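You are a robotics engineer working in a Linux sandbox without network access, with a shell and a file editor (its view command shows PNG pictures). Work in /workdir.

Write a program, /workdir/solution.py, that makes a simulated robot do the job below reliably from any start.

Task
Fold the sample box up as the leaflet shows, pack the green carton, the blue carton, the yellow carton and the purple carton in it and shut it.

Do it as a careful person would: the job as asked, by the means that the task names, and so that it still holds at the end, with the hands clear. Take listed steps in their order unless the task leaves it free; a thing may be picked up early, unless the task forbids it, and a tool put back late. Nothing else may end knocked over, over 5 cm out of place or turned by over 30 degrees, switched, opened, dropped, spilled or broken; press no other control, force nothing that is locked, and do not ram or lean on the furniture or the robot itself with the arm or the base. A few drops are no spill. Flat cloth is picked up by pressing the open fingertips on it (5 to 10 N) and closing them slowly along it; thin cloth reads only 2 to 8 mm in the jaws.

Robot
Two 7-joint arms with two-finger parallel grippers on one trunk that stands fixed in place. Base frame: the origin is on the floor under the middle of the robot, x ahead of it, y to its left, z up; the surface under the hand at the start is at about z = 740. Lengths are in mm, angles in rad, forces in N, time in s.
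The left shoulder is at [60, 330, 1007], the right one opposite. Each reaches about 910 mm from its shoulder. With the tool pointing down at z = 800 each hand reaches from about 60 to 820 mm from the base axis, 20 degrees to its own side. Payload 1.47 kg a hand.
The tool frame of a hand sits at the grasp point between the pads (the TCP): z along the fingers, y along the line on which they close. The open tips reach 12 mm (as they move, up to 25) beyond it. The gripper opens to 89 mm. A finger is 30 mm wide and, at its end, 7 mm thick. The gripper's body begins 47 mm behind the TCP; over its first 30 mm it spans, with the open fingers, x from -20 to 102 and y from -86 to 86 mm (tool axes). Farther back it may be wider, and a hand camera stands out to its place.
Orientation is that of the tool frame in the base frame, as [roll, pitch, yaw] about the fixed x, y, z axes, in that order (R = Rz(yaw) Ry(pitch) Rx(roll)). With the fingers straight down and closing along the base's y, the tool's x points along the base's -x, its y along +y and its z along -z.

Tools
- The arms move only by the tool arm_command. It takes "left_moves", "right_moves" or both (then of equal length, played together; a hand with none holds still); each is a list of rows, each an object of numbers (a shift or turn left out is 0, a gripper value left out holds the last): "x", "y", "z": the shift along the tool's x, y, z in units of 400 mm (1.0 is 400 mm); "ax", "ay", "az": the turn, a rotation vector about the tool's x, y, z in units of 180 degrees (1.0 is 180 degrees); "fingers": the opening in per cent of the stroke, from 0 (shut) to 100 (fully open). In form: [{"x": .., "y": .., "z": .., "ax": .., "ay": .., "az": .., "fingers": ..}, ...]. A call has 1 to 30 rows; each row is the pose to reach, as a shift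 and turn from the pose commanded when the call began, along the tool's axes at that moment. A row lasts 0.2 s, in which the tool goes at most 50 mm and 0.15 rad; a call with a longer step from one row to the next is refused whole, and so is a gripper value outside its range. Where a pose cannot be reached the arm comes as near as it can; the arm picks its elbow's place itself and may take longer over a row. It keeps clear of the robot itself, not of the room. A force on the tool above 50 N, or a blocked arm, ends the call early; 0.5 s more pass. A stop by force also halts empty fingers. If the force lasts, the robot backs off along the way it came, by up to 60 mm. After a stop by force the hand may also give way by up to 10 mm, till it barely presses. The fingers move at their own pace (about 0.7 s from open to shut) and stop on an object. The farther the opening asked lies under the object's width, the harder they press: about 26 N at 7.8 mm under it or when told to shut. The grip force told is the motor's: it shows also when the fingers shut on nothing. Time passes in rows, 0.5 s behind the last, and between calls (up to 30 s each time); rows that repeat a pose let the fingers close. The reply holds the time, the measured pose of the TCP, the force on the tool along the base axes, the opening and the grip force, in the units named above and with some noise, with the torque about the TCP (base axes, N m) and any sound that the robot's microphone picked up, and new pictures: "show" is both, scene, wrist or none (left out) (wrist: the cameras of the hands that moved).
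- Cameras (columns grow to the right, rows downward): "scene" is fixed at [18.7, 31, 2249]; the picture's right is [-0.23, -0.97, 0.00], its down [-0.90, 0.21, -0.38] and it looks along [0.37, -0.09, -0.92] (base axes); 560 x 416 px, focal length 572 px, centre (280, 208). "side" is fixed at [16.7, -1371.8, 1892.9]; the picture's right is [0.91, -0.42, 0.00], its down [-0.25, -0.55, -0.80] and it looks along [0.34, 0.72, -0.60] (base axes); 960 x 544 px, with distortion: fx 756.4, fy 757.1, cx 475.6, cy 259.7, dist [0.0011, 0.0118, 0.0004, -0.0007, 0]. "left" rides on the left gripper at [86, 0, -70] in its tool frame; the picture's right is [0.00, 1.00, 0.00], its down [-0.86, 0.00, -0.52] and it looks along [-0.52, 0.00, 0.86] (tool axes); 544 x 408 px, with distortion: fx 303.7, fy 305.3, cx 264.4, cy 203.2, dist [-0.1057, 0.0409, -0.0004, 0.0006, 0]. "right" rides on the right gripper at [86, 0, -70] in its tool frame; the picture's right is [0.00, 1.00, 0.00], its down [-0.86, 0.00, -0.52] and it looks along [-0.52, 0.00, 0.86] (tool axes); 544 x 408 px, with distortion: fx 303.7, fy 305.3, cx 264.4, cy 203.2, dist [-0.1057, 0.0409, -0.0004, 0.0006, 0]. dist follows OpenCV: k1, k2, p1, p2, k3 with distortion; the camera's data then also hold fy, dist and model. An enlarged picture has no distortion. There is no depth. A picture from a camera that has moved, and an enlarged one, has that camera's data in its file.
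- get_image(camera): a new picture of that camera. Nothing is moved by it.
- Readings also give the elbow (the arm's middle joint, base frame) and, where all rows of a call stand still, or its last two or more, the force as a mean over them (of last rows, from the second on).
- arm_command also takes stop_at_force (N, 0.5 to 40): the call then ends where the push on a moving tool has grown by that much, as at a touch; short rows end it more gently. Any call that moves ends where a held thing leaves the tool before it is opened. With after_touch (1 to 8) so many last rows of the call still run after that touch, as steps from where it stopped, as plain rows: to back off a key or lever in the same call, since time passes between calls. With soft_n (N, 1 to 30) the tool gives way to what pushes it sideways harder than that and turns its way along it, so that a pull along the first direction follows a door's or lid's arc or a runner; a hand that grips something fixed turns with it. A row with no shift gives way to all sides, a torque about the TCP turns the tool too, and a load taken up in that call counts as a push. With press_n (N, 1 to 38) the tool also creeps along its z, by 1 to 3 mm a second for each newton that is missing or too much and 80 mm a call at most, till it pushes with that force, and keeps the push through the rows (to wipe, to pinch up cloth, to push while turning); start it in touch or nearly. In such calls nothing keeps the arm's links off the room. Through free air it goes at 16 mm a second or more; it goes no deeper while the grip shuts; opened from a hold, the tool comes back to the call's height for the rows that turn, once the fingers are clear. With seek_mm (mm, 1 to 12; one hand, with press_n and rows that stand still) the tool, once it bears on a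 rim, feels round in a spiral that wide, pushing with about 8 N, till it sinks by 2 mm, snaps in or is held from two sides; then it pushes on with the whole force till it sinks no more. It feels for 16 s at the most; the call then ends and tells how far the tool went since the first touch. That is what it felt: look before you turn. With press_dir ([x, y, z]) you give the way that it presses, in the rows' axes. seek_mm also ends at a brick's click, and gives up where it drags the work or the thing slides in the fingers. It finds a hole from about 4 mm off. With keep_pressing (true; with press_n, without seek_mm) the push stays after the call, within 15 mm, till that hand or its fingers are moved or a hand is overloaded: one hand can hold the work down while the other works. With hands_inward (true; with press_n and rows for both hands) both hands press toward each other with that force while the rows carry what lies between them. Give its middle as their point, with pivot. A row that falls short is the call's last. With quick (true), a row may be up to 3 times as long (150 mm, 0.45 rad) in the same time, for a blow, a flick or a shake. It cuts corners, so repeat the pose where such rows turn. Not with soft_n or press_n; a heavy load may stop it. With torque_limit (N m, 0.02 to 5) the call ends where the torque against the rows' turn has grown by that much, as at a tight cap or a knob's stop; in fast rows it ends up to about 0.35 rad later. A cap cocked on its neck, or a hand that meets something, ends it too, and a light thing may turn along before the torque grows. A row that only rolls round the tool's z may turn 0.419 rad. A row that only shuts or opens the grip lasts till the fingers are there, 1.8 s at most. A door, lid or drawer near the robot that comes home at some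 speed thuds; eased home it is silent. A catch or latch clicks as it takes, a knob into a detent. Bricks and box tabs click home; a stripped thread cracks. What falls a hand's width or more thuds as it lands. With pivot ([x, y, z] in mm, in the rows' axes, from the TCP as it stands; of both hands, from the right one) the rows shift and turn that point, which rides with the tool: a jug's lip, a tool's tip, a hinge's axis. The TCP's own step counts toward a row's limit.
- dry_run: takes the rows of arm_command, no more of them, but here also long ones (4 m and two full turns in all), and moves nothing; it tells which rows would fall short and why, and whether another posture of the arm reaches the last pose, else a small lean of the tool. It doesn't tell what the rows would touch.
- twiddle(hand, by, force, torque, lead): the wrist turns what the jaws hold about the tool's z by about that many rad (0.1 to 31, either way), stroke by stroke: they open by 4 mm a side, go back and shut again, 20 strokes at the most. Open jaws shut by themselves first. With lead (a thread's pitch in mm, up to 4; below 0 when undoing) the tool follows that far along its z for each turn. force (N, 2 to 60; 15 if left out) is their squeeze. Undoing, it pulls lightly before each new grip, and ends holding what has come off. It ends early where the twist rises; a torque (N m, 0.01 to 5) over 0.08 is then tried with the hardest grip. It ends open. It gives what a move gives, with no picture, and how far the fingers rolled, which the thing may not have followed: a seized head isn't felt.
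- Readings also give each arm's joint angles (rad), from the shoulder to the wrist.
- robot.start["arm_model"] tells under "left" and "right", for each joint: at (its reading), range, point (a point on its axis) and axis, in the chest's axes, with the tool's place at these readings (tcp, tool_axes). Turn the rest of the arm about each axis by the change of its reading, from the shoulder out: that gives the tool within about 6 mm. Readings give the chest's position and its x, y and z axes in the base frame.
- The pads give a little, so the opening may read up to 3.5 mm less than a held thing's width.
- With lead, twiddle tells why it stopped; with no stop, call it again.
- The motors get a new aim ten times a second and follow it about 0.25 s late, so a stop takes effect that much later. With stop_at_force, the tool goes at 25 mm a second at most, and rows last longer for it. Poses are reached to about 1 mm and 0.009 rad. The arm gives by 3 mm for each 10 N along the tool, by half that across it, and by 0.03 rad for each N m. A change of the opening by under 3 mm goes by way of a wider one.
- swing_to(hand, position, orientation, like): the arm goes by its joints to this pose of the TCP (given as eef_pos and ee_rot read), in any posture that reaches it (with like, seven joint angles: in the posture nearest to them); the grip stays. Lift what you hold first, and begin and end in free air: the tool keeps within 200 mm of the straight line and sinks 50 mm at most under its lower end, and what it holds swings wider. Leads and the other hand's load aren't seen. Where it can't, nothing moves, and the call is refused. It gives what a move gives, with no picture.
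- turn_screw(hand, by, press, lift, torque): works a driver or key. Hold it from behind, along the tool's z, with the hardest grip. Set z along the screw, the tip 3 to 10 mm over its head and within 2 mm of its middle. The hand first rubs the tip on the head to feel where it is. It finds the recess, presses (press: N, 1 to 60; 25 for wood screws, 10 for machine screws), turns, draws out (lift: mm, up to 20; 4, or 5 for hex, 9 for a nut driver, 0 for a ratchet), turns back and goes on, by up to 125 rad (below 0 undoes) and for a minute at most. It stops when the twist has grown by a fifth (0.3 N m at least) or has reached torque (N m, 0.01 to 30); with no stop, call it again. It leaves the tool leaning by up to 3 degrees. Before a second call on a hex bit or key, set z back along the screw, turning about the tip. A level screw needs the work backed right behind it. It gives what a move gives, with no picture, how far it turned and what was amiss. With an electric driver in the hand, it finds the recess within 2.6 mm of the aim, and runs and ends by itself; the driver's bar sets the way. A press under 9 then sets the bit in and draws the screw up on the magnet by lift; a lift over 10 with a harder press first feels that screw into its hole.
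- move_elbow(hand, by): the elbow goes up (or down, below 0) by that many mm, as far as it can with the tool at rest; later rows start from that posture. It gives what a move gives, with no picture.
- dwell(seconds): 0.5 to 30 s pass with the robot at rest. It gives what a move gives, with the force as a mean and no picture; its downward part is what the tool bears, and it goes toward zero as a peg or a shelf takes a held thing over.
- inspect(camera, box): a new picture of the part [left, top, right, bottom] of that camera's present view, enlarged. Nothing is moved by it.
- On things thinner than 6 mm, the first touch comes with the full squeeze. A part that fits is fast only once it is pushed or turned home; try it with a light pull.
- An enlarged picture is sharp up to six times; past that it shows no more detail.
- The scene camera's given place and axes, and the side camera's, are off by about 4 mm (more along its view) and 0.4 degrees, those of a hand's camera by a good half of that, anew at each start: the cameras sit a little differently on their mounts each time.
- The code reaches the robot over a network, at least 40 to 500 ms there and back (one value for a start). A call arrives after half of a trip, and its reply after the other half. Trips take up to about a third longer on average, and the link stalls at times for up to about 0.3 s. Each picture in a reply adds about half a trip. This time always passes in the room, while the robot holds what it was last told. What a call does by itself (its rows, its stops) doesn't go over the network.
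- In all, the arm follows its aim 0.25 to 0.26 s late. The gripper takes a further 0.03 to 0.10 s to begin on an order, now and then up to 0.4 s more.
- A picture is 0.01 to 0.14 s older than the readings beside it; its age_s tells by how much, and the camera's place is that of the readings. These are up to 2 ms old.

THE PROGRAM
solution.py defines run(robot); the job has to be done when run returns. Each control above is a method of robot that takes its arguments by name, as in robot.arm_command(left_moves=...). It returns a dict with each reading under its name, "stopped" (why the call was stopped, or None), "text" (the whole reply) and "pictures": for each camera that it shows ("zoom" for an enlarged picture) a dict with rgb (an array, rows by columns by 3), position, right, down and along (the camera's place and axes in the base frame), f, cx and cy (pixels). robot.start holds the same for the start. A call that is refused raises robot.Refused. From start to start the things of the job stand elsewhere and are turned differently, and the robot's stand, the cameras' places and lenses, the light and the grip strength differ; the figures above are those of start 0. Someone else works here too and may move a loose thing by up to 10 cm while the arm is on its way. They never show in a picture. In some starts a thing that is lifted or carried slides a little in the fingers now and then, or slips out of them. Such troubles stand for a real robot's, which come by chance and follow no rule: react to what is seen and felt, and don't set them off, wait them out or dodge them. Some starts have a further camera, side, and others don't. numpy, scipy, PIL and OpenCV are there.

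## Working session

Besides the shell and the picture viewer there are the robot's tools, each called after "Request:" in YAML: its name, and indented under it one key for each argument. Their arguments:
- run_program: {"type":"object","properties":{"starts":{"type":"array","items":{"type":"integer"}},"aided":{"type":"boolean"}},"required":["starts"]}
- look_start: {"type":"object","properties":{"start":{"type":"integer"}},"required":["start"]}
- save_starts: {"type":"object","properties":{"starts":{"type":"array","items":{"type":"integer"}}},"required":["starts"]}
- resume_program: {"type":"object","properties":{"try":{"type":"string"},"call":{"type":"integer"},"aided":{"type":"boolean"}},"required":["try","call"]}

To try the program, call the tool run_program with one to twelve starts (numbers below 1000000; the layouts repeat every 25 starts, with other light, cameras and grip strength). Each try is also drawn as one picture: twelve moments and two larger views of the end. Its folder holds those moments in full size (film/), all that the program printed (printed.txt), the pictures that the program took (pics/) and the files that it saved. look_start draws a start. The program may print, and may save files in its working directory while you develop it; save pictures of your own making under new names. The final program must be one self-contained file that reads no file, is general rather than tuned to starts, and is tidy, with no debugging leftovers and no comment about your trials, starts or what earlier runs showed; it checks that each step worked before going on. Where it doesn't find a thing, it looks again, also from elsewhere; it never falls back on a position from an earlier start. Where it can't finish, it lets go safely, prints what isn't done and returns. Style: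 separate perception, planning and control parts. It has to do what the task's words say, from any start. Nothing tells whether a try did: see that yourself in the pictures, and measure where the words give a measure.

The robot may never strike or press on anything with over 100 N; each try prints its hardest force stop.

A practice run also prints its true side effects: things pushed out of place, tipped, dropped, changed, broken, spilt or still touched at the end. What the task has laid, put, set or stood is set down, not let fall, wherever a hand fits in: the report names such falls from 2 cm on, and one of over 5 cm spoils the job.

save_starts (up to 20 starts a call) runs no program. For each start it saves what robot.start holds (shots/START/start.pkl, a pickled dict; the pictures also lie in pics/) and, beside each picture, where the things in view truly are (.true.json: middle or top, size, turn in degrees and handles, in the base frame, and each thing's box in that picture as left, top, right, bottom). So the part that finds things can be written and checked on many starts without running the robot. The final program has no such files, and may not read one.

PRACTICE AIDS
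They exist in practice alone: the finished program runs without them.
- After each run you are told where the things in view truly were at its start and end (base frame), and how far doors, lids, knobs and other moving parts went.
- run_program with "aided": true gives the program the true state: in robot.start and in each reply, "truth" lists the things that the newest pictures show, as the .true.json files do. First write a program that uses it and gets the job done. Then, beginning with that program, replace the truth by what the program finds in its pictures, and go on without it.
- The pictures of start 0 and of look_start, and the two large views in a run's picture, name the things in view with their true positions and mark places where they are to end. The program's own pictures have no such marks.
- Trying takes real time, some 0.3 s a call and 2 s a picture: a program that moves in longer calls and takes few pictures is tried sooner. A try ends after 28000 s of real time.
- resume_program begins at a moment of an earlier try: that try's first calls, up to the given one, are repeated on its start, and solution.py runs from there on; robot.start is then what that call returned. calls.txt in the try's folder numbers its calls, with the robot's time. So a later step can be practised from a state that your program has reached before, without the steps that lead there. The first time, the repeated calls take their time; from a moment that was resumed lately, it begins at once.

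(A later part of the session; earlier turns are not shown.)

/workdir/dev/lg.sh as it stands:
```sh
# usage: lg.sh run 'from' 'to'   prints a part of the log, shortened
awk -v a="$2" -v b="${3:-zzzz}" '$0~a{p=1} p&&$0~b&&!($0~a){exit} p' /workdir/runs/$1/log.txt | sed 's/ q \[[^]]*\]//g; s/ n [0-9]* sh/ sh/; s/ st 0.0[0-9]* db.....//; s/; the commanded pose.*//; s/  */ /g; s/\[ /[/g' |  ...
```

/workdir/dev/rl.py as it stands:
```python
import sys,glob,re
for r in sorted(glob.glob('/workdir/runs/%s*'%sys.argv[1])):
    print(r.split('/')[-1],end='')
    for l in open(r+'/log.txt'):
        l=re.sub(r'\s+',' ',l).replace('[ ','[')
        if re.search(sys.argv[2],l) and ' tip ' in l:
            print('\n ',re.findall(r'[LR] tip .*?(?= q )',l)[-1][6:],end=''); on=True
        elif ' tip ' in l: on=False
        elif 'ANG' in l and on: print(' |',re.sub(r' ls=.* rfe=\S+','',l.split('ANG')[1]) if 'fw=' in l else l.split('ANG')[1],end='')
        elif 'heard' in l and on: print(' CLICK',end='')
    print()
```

```bash
cd /workdir && python3 dev/rl.py 054 _roll | cut -c1-170 | head -120
```

```text
054_start16
  [51.1 -121.2 49.8] F [-1.2 0.2 -0.7] w 50.2 g 0
  [48.6 -50.1 13.4] F [2.1 2.6 5.4] w 39.3 g 1 |  fw=90.9 wt=98.5 iw=47.0 box 413.0 -21.2 -89.0 
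  [48.7 -52.4 16.1] F [1.1 2. 4.9] w 25.7 g 23 |  fw=90.8 wt=96.5 iw=55.3 box 413.0 -21.2 -89.0 
  [48.7 -52.6 16.2] F [-1.9 5.4 -3.1] w 24.7 g 22 |  fw=90.8 wt=93.3 iw=59.9 box 413.0 -21.2 -89.0 
  [48.8 -56.6 18.4] F [-0.7 -3.5 -2.2] w 15.9 g 22 |  fw=90.8 wt=68.2 iw=109.5 box 413.0 -21.2 -89.0 
  [49. -57.8 18.6] F [-2.2 -0.1 -9.5] w 13.3 g 24 |  fw=90.7 wt=69.2 iw=110.8 box 413.0 -21.2 -89.0 
  [49.1 -55.7 16.5] F [6.7 -8.1 24.7] w 9.8 g 23 CLICK |  fw=90.4 wt=80.0 iw=100.7 box 413.0 -21.2 -89.0 
  [48.8 -55.2 16.5] F [0.4 -0.3 -0.7] w 21.6 g 0
  [49.4 -56.2 69.6] F [0.4 0.5 0.7] w 21.6 g 0 |  fw=89.2 wt=80.0 iw=98.7 box 413.0 -21.2 -89.0 
054_start18
  [49.1 -122.2 50.8] F [-0.1 0.2 0. ] w 50.3 g 0
  [50.6 -49.5 14.5] F [1.9 3.8 6.4] w 38.5 g 2 |  fw=90.7 wt=98.8 iw=44.6 box 448.8 -20.8 -89.8 
  [50.3 -53.7 15.4] F [3.8 -2.6 7.7] w 21.5 g 26 |  fw=91.0 wt=78.4 iw=83.4 box 448.8 -20.8 -89.8 
  [50.4 -58. 16.6] F [2.1 -7.4 5.7] w 13.7 g 28 |  fw=90.7 wt=69.2 iw=110.8 box 448.8 -20.8 -89.8 
  [50.3 -55.7 15.3] F [5.6 -6.1 20. ] w 9.2 g 28 |  fw=90.1 wt=70.4 iw=109.7 box 448.8 -20.8 -89.8 
  [50. -55.2 14.2] F [8.2 -9.5 28.5] w 9.5 g 28 CLICK |  fw=90.5 wt=79.7 iw=101.0 box 449.0 -20.6 -89.5 
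  [50.2 -55.1 13.3] F [-0.3 0. -0.5] w 21.5 g 0
  [53.5 -56.3 69.7] F [0. 0.6 0.1] w 21.5 g 0 |  fw=89.2 wt=79.7 iw=98.9 box 449.0 -20.6 -89.5 
054_start2
  [50.7 -123.3 51.1] F [-0.1 0.1 0.6] w 49.8 g 0
  [49.1 -48.4 14.9] F [-0.2 2.9 5.7] w 39.2 g 2 |  fw=90.8 wt=98.8 iw=43.6 box 377.0 -23.2 -89.0 
  [49.3 -51.6 16.2] F [-1.4 2.5 3.1] w 25.4 g 22 |  fw=90.7 wt=96.6 iw=55.4 box 377.0 -23.4 -88.9 
  [49.5 -52. 16.2] F [-2.9 1.2 -0.4] w 23.6 g 23 |  fw=90.8 wt=88.9 iw=66.6 box 377.0 -23.8 -89.0 
  [49.7 -55.4 18. ] F [-2.9 -1. -3.5] w 16.4 g 23 |  fw=90.7 wt=69.1 iw=111.0 box 377.0 -23.8 -89.0 
  [50.3 -56.6 18.6] F [-4. 0.9 -10.2] w 13.2 g 22 |  fw=90.7 wt=68.9 iw=111.2 box 377.6 -24.4 -88.7 
  [50.3 -54.6 17.8] F [5.6 -4.5 21.1] w 9.5 g 23 |  fw=90.1 wt=68.2 iw=111.8 box 377.6 -24.4 -88.7 
  [50.5 -54.5 16.7] F [7.6 -6.5 27.3] w 9.6 g 23 |  fw=90.1 wt=77.2 iw=103.3 box 377.8 -24.4 -88.7 
  [50. -54.4 15.2] F [10.2 -10.5 34.4] w 9.6 g 23 CLICK |  fw=90.6 wt=80.8 iw=99.9 box 377.8 -24.4 -88.7 
  [50. -54.9 15.3] F [0.7 -0.2 0. ] w 21.2 g 0
  [51.5 -56.4 70.3] F [0.4 0.5 0.2] w 21.2 g 0 |  fw=89.2 wt=80.8 iw=97.9 box 377.8 -24.4 -88.7 
054_start24
  [51.4 -121.3 49.7] F [0.5 -0.6 0. ] w 49.8 g 0
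  [48.7 -48.3 15.4] F [-0.3 3.7 6. ] w 39.6 g 2 |  fw=90.8 wt=98.5 iw=42.9 box 493.6 -20.2 -89.1 
  [48.6 -51.8 15.8] F [-0.3 1.3 3.5] w 25.5 g 20 |  fw=90.8 wt=97.0 iw=54.7 box 493.4 -20.2 -89.1 
  [48.4 -52.4 15.7] F [-2.4 4.5 -5.1] w 25.2 g 20 |  fw=90.3 wt=95.5 iw=57.6 box 493.2 -20.2 -89.1 
  [48.5 -54.4 17.3] F [-0.4 2.5 -5.8] w 19.9 g 20 |  fw=90.8 wt=74.4 iw=90.8 box 493.2 -20.2 -89.1 
  [49.1 -57.6 18.9] F [0.1 -0.7 -11.5] w 13.0 g 20 |  fw=90.7 wt=69.3 iw=110.8 box 493.8 -20.2 -89.1 
  [48.8 -55.2 17.7] F [9.8 -9.2 20.4] w 9.5 g 20 |  fw=90.4 wt=73.6 iw=106.8 box 494.0 -20.2 -89.0 
  [48.6 -55.2 16.9] F [9.9 -9.8 24.6] w 9.5 g 20 CLICK |  fw=90.5 wt=79.8 iw=100.8 box 494.0 -20.2 -89.0 
  [48.5 -55. 17.6] F [0.1 0.4 1.1] w 21.7 g 0
  [50. -56.8 70.5] F [0.3 0.8 0.1] w 21.7 g 0 |  fw=89.2 wt=79.8 iw=98.8 box 494.0 -20.0 -89.0 
```

```bash
cd /workdir && ls runs | tail -30 | tr '\n' ' '; W=200 sh dev/lg.sh 053_start2 'STEP fold_front  0' 'STEP fold_back' | cut -c1-200 | head -90
```

```text
049_start13 049_start15 049_start17 049_start18 049_start19 049_start22 049_start23 049_start24 049_start3 049_start7 049_start9 050_start3 051_start14 051_start16 051_start18 051_start24 052_start14 052_start16 052_start18 052_start24 053_start12 053_start14 053_start16 053_start18 053_start2 053_start24 054_start16 054_start18 054_start2 054_start24  123 305 STEP fold_front 0
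 124 308 . fold_front/bear L tip [-34.7 20.9 3.1] F [-3.7 -2.5 36.1] w 0.0
 125 312 . raise_front/travel (l F [-2.8 -1.6 36.9]) R tip [44.1 -118.4 19.9] F [0.4 0.2 -0.2] w 55.7
 126 315 . fold_front/raise_front (l F [-4.2 -0.9 36.1]) R tip [46.4 -105.8 -0.1] F [1.1 -6.4 0.9] w 57.3
 127 322 . fold_front/raise_front (l F [-3.7 1. 34.9]) R tip [45.3 4. 39.1] F [0.1 -3.8 4.7] w 57.5
 128 323 . fold_front/raise_front (l F [-2.6 -0.1 34.1]) R tip [45.3 4. 38.9] F [-0.1 -4.9 6. ] w 57.5
 129 325 . fold_front/raise_front (l F [-3. 0.8 33.6]) R tip [45. -60.5 100.7] F [0.2 0.5 -0.8] w 56.3
 130 329 . sight/travel (l F [-2.5 0.5 34.8]) R tip [66.9 32.2 247. ] F [0.4 -0. -0.2] w 88.7
 131 329 SEE ok at 378 -24 -88.6 moved [2.6 -0.5 0.7] err [0.5 -0.6 0.4] sh 0.97 fw=50/50 wt=44/41
 132 336 . _roll/travel (l F [-2.1 0.9 35.9]) R tip [49.3 -122.5 51.2] F [0.5 0.8 0. ] w 50.1
 133 342 . fold_front/_roll (l F [-2.3 -0. 34.8]) R tip [49.3 -47.8 13.4] F [0.1 4.5 6.4] w 39.5
 134 342 ANG fw=90.7 wt=98.5 iw=45.3 ls=90.4 rs=90.4 lfe=90.0 rfe=90.2 box 379.0 -23.2 -89.0
 135 344 . fold_front/_roll (l F [-1.1 0.8 34.5]) R tip [49.4 -51.4 14.8] F [2.6 2.3 13.5] w 26.2
 136 344 ANG fw=90.7 wt=96.7 iw=55.3 ls=90.5 rs=90.5 lfe=90.1 rfe=90.1 box 379.0 -23.2 -89.0
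 137 346 . fold_front/_roll (l F [-2.4 1. 34.4]) R tip [49.2 -52.3 15.8] F [1.6 3.8 7.1] w 20.5
 138 346 ANG fw=88.4 wt=96.6 iw=58.7 ls=90.5 rs=90.5 lfe=89.4 rfe=89.4 box 379.0 -23.2 -89.0
 139 348 . fold_front/_roll (l F [-1.4 0.5 34.4]) R tip [48.9 -53. 17.1] F [-0.2 8.7 2.5] w 17.0
 140 348 ANG fw=88.0 wt=94.2 iw=62.8 ls=90.5 rs=90.5 lfe=89.3 rfe=89.3 box 378.2 -23.2 -89.1
 141 350 . fold_front/_roll (l F [-1.5 -1.6 35.1]) R tip [49. -55.4 17.5] F [-1.3 11.2 -0.1] w 17.1
 142 350 ANG fw=88.0 wt=94.1 iw=63.0 ls=90.5 rs=90.5 lfe=89.3 rfe=89.3 box 376.8 -23.8 -89.8
 143 352 . fold_front/_roll (l F [-1.3 -5.6 36.9]) R tip [48.7 -59.3 17.4] F [-2.6 14.3 -3. ] w 17.1
 144 352 ANG fw=88.0 wt=94.0 iw=63.1 ls=90.5 rs=90.5 lfe=89.3 rfe=89.3 box 373.8 -24.8 -90.9
 145 353 . fold_front/_roll (l F [-0.4 -8.6 37.4]) R tip [48.5 -63.1 17.8] F [-3.6 17. -3.4] w 17.0
 146 353 ANG fw=88.0 wt=93.7 iw=63.5 ls=90.5 rs=90.5 lfe=89.3 rfe=89.3 box 370.8 -25.8 -91.9
 147 356 . fold_front/_roll (l F [-0.1 -4.1 34.7]) R tip [49.1 -58.6 16.7] F [2.8 -13.6 24.6] w 17.8
 148 356 ANG fw=89.4 wt=90.1 iw=67.1 ls=90.5 rs=90.5 lfe=89.4 rfe=89.4 box 373.8 -25.2 -90.9
 149 358 . fold_front/_roll (l F [-0.1 -3.4 34.4]) R tip [49.3 -57.7 16.8] F [5. -16.5 33. ] w 18.3
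 150 358 ANG fw=89.8 wt=89.3 iw=67.7 ls=90.5 rs=90.5 lfe=89.5 rfe=89.5 box 374.0 -24.8 -90.7
 151 360 . fold_front/_roll (l F [0.3 -3.7 34.7]) R tip [48.8 -56.8 14.5] F [8. -15.4 39.2] w 19.2
 152 360 ANG fw=90.0 wt=88.7 iw=68.3 ls=90.5 rs=90.5 lfe=89.5 rfe=89.5 box 375.0 -24.6 -90.6
 153 363 . fold_front/_roll (l F [0.1 -3.4 34.5]) R tip [48.5 -56.7 16.3] F [0.3 1.3 1.9] w 32.0
 154 364 . fold_front/_roll (l F [-0.2 -0.9 3.1]) R tip [51.4 -55.4 37.5] F [1.8 -2.6 14.1] w 22.7
 154 364 ! stopped in row 4 (left hand): the force on the tool passed its limit at 50 N (the readings are from after the stop)
 154 364 SETBACK stopped in row 4 (left hand): the force on the tool passed its limit at 50 N (the readings are from after the stop)
 155 366 . back_off/release L tip [-35.4 17.6 12.8] F [0.2 0.7 -0.5] w 0.0 (r F [0.3 -2.1 14.4])
 156 367 . back_off L tip [-35. 17.8 12.6] F [-0.9 -0.6 0.3] w 11.9 (r F [0.9 -2.8 13.6])
 157 369 . back_off L tip [-35.6 17.8 90.2] F [-0.6 0.1 -0.9] w 11.9 (r F [0.5 -2.8 13.8])
 158 371 . back_off R tip [51.4 -55.4 38.2] F [0.1 0.2 2.3] w 34.9
 159 372 . back_off R tip [52.9 -57.3 82.5] F [-0.9 -0.3 0. ] w 34.9
 160 376 . back_off/retire L tip [-350. 115.1 188.7] F [-0.8 0.5 0.8] w 88.8 R tip [310.5 97.4 183.5] F [0.3 -0.6 0.4] w 88.7
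 160 376 STEP fold_front 1
 161 380 . hold/travel L tip [-35.2 20.5 12.3] F [-0.9 -0.2 -0.5] w 0.3
 162 382 . hold_floor/hold L tip [-34.7 19.3 3.2] F [-2.2 -2.3 18.5] w 0.3
 163 383 . hold/bear L tip [-34.7 19.3 3.1] F [-4.1 -4.1 26.2] w 0.3
 164 386 . sight/travel (l F [-4.4 -3.8 26.2]) R tip [64.9 26.4 239.3] F [0.2 -0.5 -0.4] w 88.7
 165 386 SEE ok at 380 -27 -88.4 moved [1.4 -3.2 0.2] err [0.2 -0.2 -0.2] sh 0.59 wt=44/55 iw=0/39
 166 388 . fold_front/bear L tip [-37.7 18.3 2.9] F [-7.1 -5.2 37. ] w 0.3
 167 393 . _roll/travel (l F [-5.4 -3.9 36.1]) R tip [53. -121.1 50.8] F [1. 0.1 -0.5] w 49.8
 168 399 . fold_front/_roll (l F [-5.3 -3.5 35.1]) R tip [49.6 -55.9 14.7] F [1.7 -8.3 12.2] w 59.9
 169 399 ANG fw=91.0 wt=88.5 iw=60.3 ls=90.2 rs=90.3 lfe=94.7 rfe=94.7 box 381.0 -27.4 -88.4
 170 401 . fold_front/_roll (l F [-5.6 -3.5 36.1]) R tip [50. -57.7 15.3] F [2. -6.4 15.1] w 53.9
 171 401 ANG fw=90.9 wt=93.6 iw=59.3 ls=90.2 rs=90.3 lfe=93.9 rfe=93.9 box 381.0 -27.4 -88.4
 172 404 . fold_front/_roll (l F [-3.7 -2.8 35.3]) R tip [50. -57.2 17.3] F [0.3 -3.3 9.3] w 46.0
 173 404 ANG fw=90.9 wt=92.7 iw=60.8 ls=90.2 rs=90.2 lfe=93.3 rfe=93.3 box 381.0 -27.6 -88.4
 174 405 . fold_front/_roll (l F [-5.1 -2.7 34.1]) R tip [49.9 -57.9 19.4] F [1.7 1.9 4.8] w 37.8
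 175 405 ANG fw=88.1 wt=93.2 iw=64.2 ls=90.1 rs=90.2 lfe=89.3 rfe=89.3 box 381.0 -27.6 -88.4
 176 407 . fold_front/_roll (l F [-4.1 -3.1 35.4]) R tip [49.5 -57.8 19.9] F [1.2 8.1 2. ] w 35.6
 177 407 ANG fw=88.0 wt=93.1 iw=64.4 ls=90.1 rs=90.2 lfe=89.3 rfe=89.3 box 381.0 -27.6 -88.4
 178 409 . fold_front/_roll (l F [-3.5 -5.1 35.2]) R tip [49.5 -60.7 20.7] F [0.3 12. 2.4] w 35.2
 179 409 ANG fw=88.0 wt=93.0 iw=64.5 ls=90.1 rs=90.2 lfe=89.3 rfe=89.3 box 379.0 -28.6 -89.5
 180 411 . fold_front/_roll (l F [-2.3 -6.7 36.1]) R tip [49. -64.7 21.7] F [0.3 14.8 1.4] w 34.4
 181 411 ANG fw=88.0 wt=92.9 iw=64.7 ls=90.1 rs=90.2 lfe=89.3 rfe=89.3 box 376.2 -29.8 -90.9
 182 414 . fold_front/_roll (l F [-2.3 -7. 35.6]) R tip [49.1 -64.1 25.4] F [-0.3 -0.4 2.3] w 46.4
 183 416 . fold_front/_roll (l F [-1.4 -6.8 35. ]) R tip [50. -67.1 69.7] F [0.1 0.1 0.4] w 44.0
 184 416 ANG fw=52.3 wt=55.1 iw=38.9 ls=90.4 rs=90.4 lfe=88.6 rfe=88.6 box 376.2 -29.8 -90.9
 185 420 . sight/travel (l F [-1.8 -5.9 33.9]) R tip [64.9 28.6 247. ] F [-0.3 0.3 -0.9] w 88.2
 186 420 SEE ok at 376 -30 -90.9 moved [-3.7 -2.7 -2.5] err [-0.1 -0.2 0.1] sh 0.95 fw=64/52 wt=48/55 iw=2/39
 186 420 NOT DONE fold_front 
 187 422 . back_off/release L tip [-40.6 20. 15.1] F [-0.9 0.8 0.1] w 0.3
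 188 424 . back_off L tip [-40.3 20.3 14.5] F [0.8 -0.3 -0.2] w 11.9
 189 426 . back_off L tip [-41.7 20.5 92.4] F [0.6 -0.3 0.5] w 11.9
 190 427 . back_off R tip [60.9 35.6 246.7] F [-0.1 0.8 -0.4] w 88.2
 191 428 . back_off R tip [60.9 35.6 246.7] F [-0.2 0.6 -0.4] w 88.2
 192 431 . back_off/retire L tip [-361.1 103.4 189.6] F [-0.1 0.1 -0.5] w 88.5 R tip [298.1 114.5 188.6] F [-0.8 0.2 0.5] w 88.2
```

```bash
cd /workdir && cat dev/p3_see.py
```

```text
# =============================================================================
# Perception
# =============================================================================
# Colours are log(R/G) and log(B/G), taken against the bench mat in the same picture.

CARD_TINT = vec(0.19, -0.32)
CARTON_TINTS = {"green": vec(-0.25, -0.6), "blue": vec(-0.31, 0.29),
                "yellow": vec(0.13, -0.65), "purple": vec(0.33, 0.4)}


def ramp(values, low, high):
    return np.clip((values - low) / (high - low), 0, 1).astype(np.float32)


def grid(xs, ys, z=TABLE_Z):
    x, y = np.meshgrid(xs, ys, indexing="ij")
    return np.stack([x, y, np.full(x.shape, z)], -1)


def sample(image, uv):
    uv = uv.astype(np.float32)
    return cv2.remap(image, uv[..., 0], uv[..., 1], cv2.INTER_LINEAR)


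class View:
    """One undistorted picture, the place of its camera, and what its pixels look like.
    The solids in hidden are parts of the robot; what they cover is left out."""

    MARGIN = 24

    def __init__(self, camera, picture, mount, hidden):
        self.camera, self.mount = camera, mount
        self.position = vec(picture["position"])
        self.axes = np.column_stack([picture[k] for k in ("right", "down", "along")])
        self.focal = vec(picture["f"], picture.get("fy", picture["f"]))
        self.centre = vec(picture["cx"], picture["cy"]) + self.MARGIN
        self.shape = tuple(n + 2 * self.MARGIN for n in picture["rgb"].shape[:2])
        logs = np.log(self._undistorted(picture) + 12)
        colour = np.dstack([logs[..., 0] - logs[..., 1], logs[..., 2] - logs[..., 1], logs.max(2)])
        colour -= self._mat_colour(colour)
        self.tint, self.light = colour[..., :2], colour[..., 2]
        ahead = [s for s in hidden if ((s - self.position) @ self.axes[:, 2]).min() > 10]
        free = 1 - cv2.dilate(self.silhouette(ahead), np.ones((11, 11), np.uint8))
        self.clear = ramp(self.light, -1.3, -1.0) * free
        self.warmth = (self.tint @ CARD_TINT / (CARD_TINT @ CARD_TINT)).astype(np.float32) * self.clear
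        aside = self.tint @ unit((CARD_TINT[1], -CARD_TINT[0]))
        plain = ramp(np.abs(aside), 0.2, 0.12) * self.clear
        self.card = ramp(self.warmth, 0.45, 0.7) * plain
        self.mat = ramp(np.abs(self.warmth), 0.32, 0.2) * plain * ramp(self.light, 0.35, 0.25)
        unlike = np.maximum(np.linalg.norm(self.tint, axis=2) - 0.06, self.light - 0.1)
        self.thing = 4 * ramp(unlike, 0, 1) * ramp(self.light, -2.0, -1.6) * free

    def _undistorted(self, picture):
        lenses = [np.array([[self.focal[0], 0, c[0]], [0, self.focal[1], c[1]], [0, 0, 1]])
                  for c in (self.centre - self.MARGIN, self.centre)]
        maps = cv2.initUndistortRectifyMap(lenses[0], vec(picture.get("dist", np.zeros(5))), None, lenses[1],
                                           self.shape[::-1], cv2.CV_32FC1)
        return cv2.remap(picture["rgb"].astype(np.float32), *maps, cv2.INTER_LINEAR)

    def _mat_colour(self, colour):
        """The commonest cool colour on the bench in front of the robot."""
        seen = sample(colour, self.pixels(grid(np.arange(400, 700, 6), np.arange(-360, 340, 6)))).reshape(-1, 3)
        for pixels in (seen, colour[::4, ::4].reshape(-1, 3)):
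            cool = pixels[(pixels[:, 2] > 4.3) & (pixels[:, 1] - pixels[:, 0] > -0.05)]
            if len(cool) > 100:
                return np.median(cool, axis=0)
        return np.zeros(3, np.float32)

    def coloured(self, name):
        """How much each pixel looks like the print on this carton."""
        tint = CARTON_TINTS[name]
        along, aside = (self.tint @ v / (tint @ tint) for v in (tint, vec(tint[1], -tint[0])))
        slack = 0.16 if name == "yellow" else 0.35
        return ramp(along, 0.55, 0.75) * ramp(np.abs(aside) / np.maximum(along, 0.1), slack + 0.1, slack) * self.clear

    def pixels(self, points, mount=None):
        """Where points of the base frame show. A mount is the camera's error: a shift and a turn."""
        mount = self.mount if mount is None else mount
        local = ((points - self.position) @ self.axes - mount[:3]) @ Rotation.from_rotvec(mount[3:]).as_matrix()
        return self.centre + self.focal * local[..., :2] / np.maximum(local[..., 2:], 1.0)

    def silhouette(self, solids):
        mask = np.zeros(self.shape, np.uint8)
        for solid in solids:
            hull = cv2.convexHull(np.clip(self.pixels(solid), -2000, 2000).astype(np.float32))
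            cv2.fillConvexPoly(mask, np.round(hull * 16).astype(np.int32), 1, shift=4)
        return mask


class Contour:
    """Points on the silhouette of some solids, each matched to an edge against the mat."""

    def __init__(self, view, solids, shown, inside, reach):
        self.view, mask, first, found = view, view.silhouette(solids), 0, []
        for solid, used in zip(solids, shown):
            uv = view.pixels(solid)
            hull = cv2.convexHull(uv.astype(np.float32), returnPoints=False).ravel() if used else []
            for i, j in zip(hull, np.roll(hull, -1)):
                way = uv[j] - uv[i]
                count = min(int(np.linalg.norm(way) / 4), 150)
                for t in (np.arange(count) + 0.5) / count if count else ():
                    found.append((first + i, first + j, t, *unit((way[1], -way[0]))))
            first += len(solid)
        found = np.array(found + [(0, 0, 0, 0, 0)])
        self.ends, self.share, self.normal = found[:, :2].astype(int), found[:, 2:3], found[:, 3:]
        self.edge = view.pixels(self.points(np.vstack(solids)))
        outside = self.edge[:, None] + self.normal[:, None] * vec(2.5, 5)[:, None]
        self._keep(~sample(mask, outside).any(1) & (sample(view.clear, outside) > 0.5).all(1))
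        self.expected = len(self.edge)
        if self.expected:
            self._match(inside, reach)

    def _keep(self, kept):
        self.ends, self.share, self.normal, self.edge = (a[kept] for a in
                                                         (self.ends, self.share, self.normal, self.edge))

    def _match(self, inside, reach):
        offsets = np.arange(-reach - 4, reach + 4.1, 0.5)
        line = self.edge[:, None] + self.normal[:, None] * offsets[:, None]
        profile, mat = sample(inside, line), sample(self.view.mat, line)
        level, mat = cv2.blur(profile, (3, 1)), cv2.blur(mat, (3, 1))
        steps = (np.minimum(level[:, :-12], 1) - level[:, 12:]) * (mat[:, 12:] > 0.6)
        sharpness = profile[:, 4:-8] - profile[:, 8:-4]
        best = np.argmax((steps > 0.55) * (sharpness + 1 - np.abs(offsets[6:-6]) / (2 * reach + 8)), axis=1)
        rows = np.arange(len(best))
        high, low = level[rows, best], level[rows, best + 12]
        window = profile[rows[:, None], best[:, None] + np.arange(2, 11)]
        filled = np.clip((window - low[:, None]) / np.maximum(high - low, 0.1)[:, None], -0.1, 1.1)
        self.edge = self.edge + self.normal * (offsets[best + 2] - 0.25 + 0.5 * filled.sum(1))[:, None]
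        self._keep(steps[rows, best] > 0.55)

    def points(self, corners):
        return corners[self.ends[:, 0]] * (1 - self.share) + corners[self.ends[:, 1]] * self.share

    def misses(self, corners, mount=None):
        """How far, in pixels, each point lies outside its edge."""
        return ((self.view.pixels(self.points(corners), mount) - self.edge) * self.normal).sum(1)


class OutlineFit:
    """Fits shape(values), a list of solids, to the pictures; spreads say how far from 0 each value
    is likely to be. mounts(values, view) may also vary the cameras. support counts the contour
    points that agree in the end, share is their part of all that should show."""

    def __init__(self, views, insides, shape, spreads, shown=None, reaches=(14, 6, 3), mounts=None):
        self.shape, self.spreads, self.mounts = shape, spreads, mounts
        self.values = np.zeros(len(spreads))
        for reach in reaches:
            solids = shape(self.values)
            for view in views if mounts else ():
                view.mount = mounts(self.values, view)
            self.contours = [Contour(view, solids, shown or [True] * len(solids), inside, reach)
                             for view, inside in zip(views, insides)]
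            result = least_squares(self._cost, self.values, x_scale=spreads, max_nfev=12,
                                   args=(max(0.6, reach / 4),))
            self.values = result.x
        self.doubt = np.sqrt(np.diag(np.linalg.inv(result.jac.T @ result.jac)))
        self.support = int((np.abs(self._misses(self.values)) < 1.5).sum())
        self.share = self.support / max(1, sum(c.expected for c in self.contours))

    def _misses(self, values):
        corners = np.vstack(self.shape(values))
        return np.concatenate([c.misses(corners, self.mounts and self.mounts(values, c.view))
                               for c in self.contours])

    def _cost(self, values, scale):
        m = self._misses(values)
        return np.r_[np.sign(m) * scale * np.sqrt(np.log1p((m / scale) ** 2)), values / self.spreads]


class Plan:
    """A map of a part of the bench, seen from above."""

    def __init__(self, low, high, cell, z=TABLE_Z):
        self.xs, self.ys = (np.arange(a, b, cell) for a, b in zip(low, high))
        self.cell, self.points = cell, grid(self.xs, self.ys, z)

    def gather(self, views, images):
        """What the images show at each cell, as a mean over the views that see it."""
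        places = [view.pixels(self.points) for view in views]
        clear = np.array([sample(view.clear, uv) for view, uv in zip(views, places)]) > 0.9
        total = (np.array([sample(image, uv) for image, uv in zip(images, places)]) * clear).sum(0)
        return (total / np.maximum(clear.sum(0), 1)).astype(np.float32)

    def cells(self, points):
        """Column and row of the cell under each point."""
        return (np.asarray(points)[..., 1::-1] - (self.ys[0], self.xs[0])) / self.cell

    def footprint(self, solids):
        mask = np.zeros(self.points.shape[:2], np.uint8)
        for solid in solids:
            cv2.fillConvexPoly(mask, cv2.convexHull(np.round(16 * self.cells(solid)).astype(np.int32)), 1, shift=4)
        return mask

    def grown(self, mask, margin):
        size = 2 * round(margin / self.cell) + 1
        return cv2.dilate(mask, cv2.getStructuringElement(cv2.MORPH_ELLIPSE, (size, size)))

    def search(self, evidence, solids_at, yaws):
        """The frame at which the footprint of solids_at(frame) covers most evidence, and its mean."""
        half = math.ceil(np.linalg.norm(np.vstack(solids_at(Frame(0, 0, 0)))[:, :2], axis=1).max() / self.cell)
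        around = Plan([-half * self.cell] * 2, [(half + 0.5) * self.cell] * 2, self.cell)
        padded = cv2.copyMakeBorder(evidence, half, half, half, half, cv2.BORDER_CONSTANT)
        best = (-np.inf, None)
        for yaw in yaws:
            stamp = around.footprint(solids_at(Frame(0, 0, yaw))).astype(np.float32)
            _, score, _, (j, i) = cv2.minMaxLoc(cv2.matchTemplate(padded, stamp / stamp.sum(), cv2.TM_CCORR))
            if score > best[0]:
                best = score, Frame(self.xs[i], self.ys[j], yaw)
        return best[::-1]


class Bench:
    """The mat, bounded by its light border; where it is bare, and where the leaflet stands."""

    def __init__(self, views):
        self.plan = plan = Plan((160, -700), (1000, 700), 2.0)
        looks = np.dstack([plan.gather(views, [getattr(view, k) for view in views]) for k in ("light", "warmth")])
        self.front = self._front_edge(plan.xs, *np.median(looks[:, np.abs(plan.ys) < 320], axis=1).T)
        across = np.median(looks[(plan.xs > self.front + 30) & (plan.xs < self.front + 380)], axis=0)
        self.left, self.right = (s * self._side_edge(s * plan.ys[::s], *across[::s].T) for s in (1, -1))
        self.mat = cv2.blur(plan.gather(views, [view.mat for view in views]), (3, 3)) > 0.4
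        self.account_for([])

    def account_for(self, solids):
        """What isn't mat or one of these loose things is taken to stand there for good."""
        x, y = self.plan.points[..., 0], self.plan.points[..., 1]
        inset = np.minimum.reduce([x - self.front, y - self.right, self.left - y])
        taken = (inset > 16) & ~self.mat & (self.plan.grown(self.plan.footprint(solids), 14) == 0)
        taken = cv2.morphologyEx(taken.astype(np.uint8), cv2.MORPH_CLOSE, np.ones((3, 3), np.uint8))
        self.bare = (inset > 6) & (cv2.morphologyEx(taken, cv2.MORPH_OPEN, np.ones((4, 4), np.uint8)) == 0)
        self.tall = cv2.morphologyEx(taken, cv2.MORPH_OPEN, np.ones((25, 55), np.uint8))
        self.back = x[(self.tall > 0) & (np.abs(y) < 200) & (x > self.front + 250)].min(initial=x.max())

    @staticmethod
    def _front_edge(xs, light, warmth):
        """The near side of the light line that has the mat behind it."""
        ridge = np.convolve(light, np.ones(3) / 3, "same") - np.maximum(np.roll(light, 6), np.roll(light, -6))
        ridge[(xs > 520) | (np.abs(np.roll(warmth, -7)) > 0.13) | (light == 0)] = 0
        if ridge.max() < 0.04:
            raise Setback("the front edge of the bench was not found")
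        near = (np.abs(xs - xs[ridge.argmax()]) < 7) * np.maximum(ridge, 0)
        return float(xs @ near / near.sum()) - 6

    @staticmethod
    def _side_edge(ys, light, warmth):
        """The outermost step from the mat to slightly warmer ground; ys grow outward."""
        warmth = np.convolve(warmth, np.ones(5) / 5, "same")
        inside, outside = np.abs(np.roll(warmth, 6)), np.roll(warmth, -6)
        step = np.minimum(outside - inside, 0.25)
        step[(ys < 250) | (ys > 620) | (inside > 0.13) | (outside > 0.55) | (np.roll(light, 8) == 0)] = 0
        if step.max() < 0.08:
            raise Setback("a side of the bench was not found")
        found = ys[step > 0.6 * step.max()]
        return float(found[found > found[-1] - 30].mean()) + 2

    def is_tall(self, points):
        return bool(sample(self.tall, self.plan.cells(points)[None]).any())


class BoxSighting:
    """The box's frame and folds as fitted to some pictures. loose gives the folds that may differ,
    and by about how much; parts names the panels to go by."""

    def __init__(self, views, frame, folds, loose, parts=PANELS):
        def state(v):
            return frame.moved(*v[:3]), {**folds, **{n: folds.get(n, 0) + d for n, d in zip(loose, v[3:])}}

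        self.fit = OutlineFit(views, [view.warmth for view in views], lambda v: list(box_solids(*state(v)).values()),
                              vec(15, 15, 5, *loose.values()), [n in parts for n in PANELS])
        self.frame, self.folds = state(self.fit.values)
        solids = [s for n, s in box_solids(self.frame, self.folds).items() if n in parts]
        masks = [view.silhouette(solids) > 0 for view in views]
        card, mat = (sum(getattr(view, k)[mask].sum() for view, mask in zip(views, masks)) for k in ("card", "mat"))
        self.stray = mat / (card + mat + 1)
        self.sure = self.fit.support > 30 and self.fit.share > 0.45 and self.fit.doubt[:2].max() < 1.5


def box_shows(view, frame, folds, cartons):
    """Whether card, and next to no mat, shows where the box should be. A rough test that works close up."""
    mask = view.silhouette(box_solids(frame, folds).values()) > view.silhouette(cartons)
    return view.mat[mask].sum() < 0.12 * view.card[mask].sum()


def search_box(views, folds, yaws):
    plan = Plan((200, -520), (880, 520), 4.0)
    evidence = plan.gather(views, [view.card - view.mat for view in views])
    frame, score = plan.search(evidence, lambda f: list(box_solids(f, folds).values()), yaws)
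    return frame if score > 0.4 else None


def likeliest_folds(views, frame, options):
    """Of several states of the box, the one whose silhouette covers most card and least mat.
    Of states that the pictures can't tell apart, the earliest is taken."""
    solids = [box_solids(frame, folds).values() for folds in options]
    scores = np.array([sum((view.card - view.mat)[view.silhouette(s) > 0].sum() for view in views) for s in solids])
    return options[int(np.argmax(scores > scores.max() - 25))]


def calibrate_cameras(views, frame):
    """Each hand camera's mounting error, from pictures of the flat blank taken from several sides."""
    fit = OutlineFit(views, [view.warmth for view in views], lambda v: list(box_solids(frame.moved(*v[:3]), {}).values()),
                     vec(10, 10, 3, *[2, 2, 3, 0.005, 0.005, 0.005] * 2), reaches=(10, 4, 3),
                     mounts=lambda v, view: v[3:9] if view.camera == "left" else v[9:])
    return {"left": fit.values[3:9], "right": fit.values[9:]} if fit.share > 0.6 else None


def fit_carton(views, frame):
    """The frame of a carton that lies near this one, or None if its outline isn't there."""
    fit = OutlineFit(views, [view.thing for view in views], lambda v: [carton_solid(frame.moved(*v))],
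                     vec(5, 5, 8), reaches=(10, 4, 2))
    return frame.moved(*fit.values) if fit.share > 0.5 and fit.doubt[:2].max() < 1.5 else None


def find_carton(views, name, bench):
    """The frame of a carton, its Y along the long side, or None."""
    plan = Plan((bench.front - 20, bench.right - 70), (bench.front + 540, bench.left + 20), 3.0, TABLE_Z + 14)
    colours = [view.coloured(name) for view in views]
    _, amount, _, (j, i) = cv2.minMaxLoc(cv2.GaussianBlur(plan.gather(views, colours), (0, 0), 7))
    if amount < 0.04:
        return None
    near = vec(plan.xs[i], plan.ys[j])
    plan = Plan(near - 75, near + 75, 1.5, TABLE_Z + 12)
    evidence = [np.maximum(own, np.minimum(view.thing, 1) * (1 - view.card)) - view.mat - 0.5 * view.card * (1 - own)
                - 2 * sum(view.coloured(other) for other in CARTON_TINTS if other != name)
                for view, own in zip(views, colours)]
    frame, score = plan.search(plan.gather(views, evidence), lambda f: [carton_solid(f)], range(0, 180, 4))
    return (score > 0.1 and fit_carton(views, frame)) or (frame if score > 0.4 else None)


def carton_shows(view, name, frame):
    """Whether little card, mat or other print shows where this carton's top should be."""
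    mask = view.silhouette([carton_solid(frame)[4:]]) > 0
    foreign = view.card * (1 - view.coloured(name)) + view.mat \
        + 2 * sum(view.coloured(other) for other in CARTON_TINTS if other != name)
    return foreign[mask].sum() < 0.55 * view.clear[mask].sum()
```

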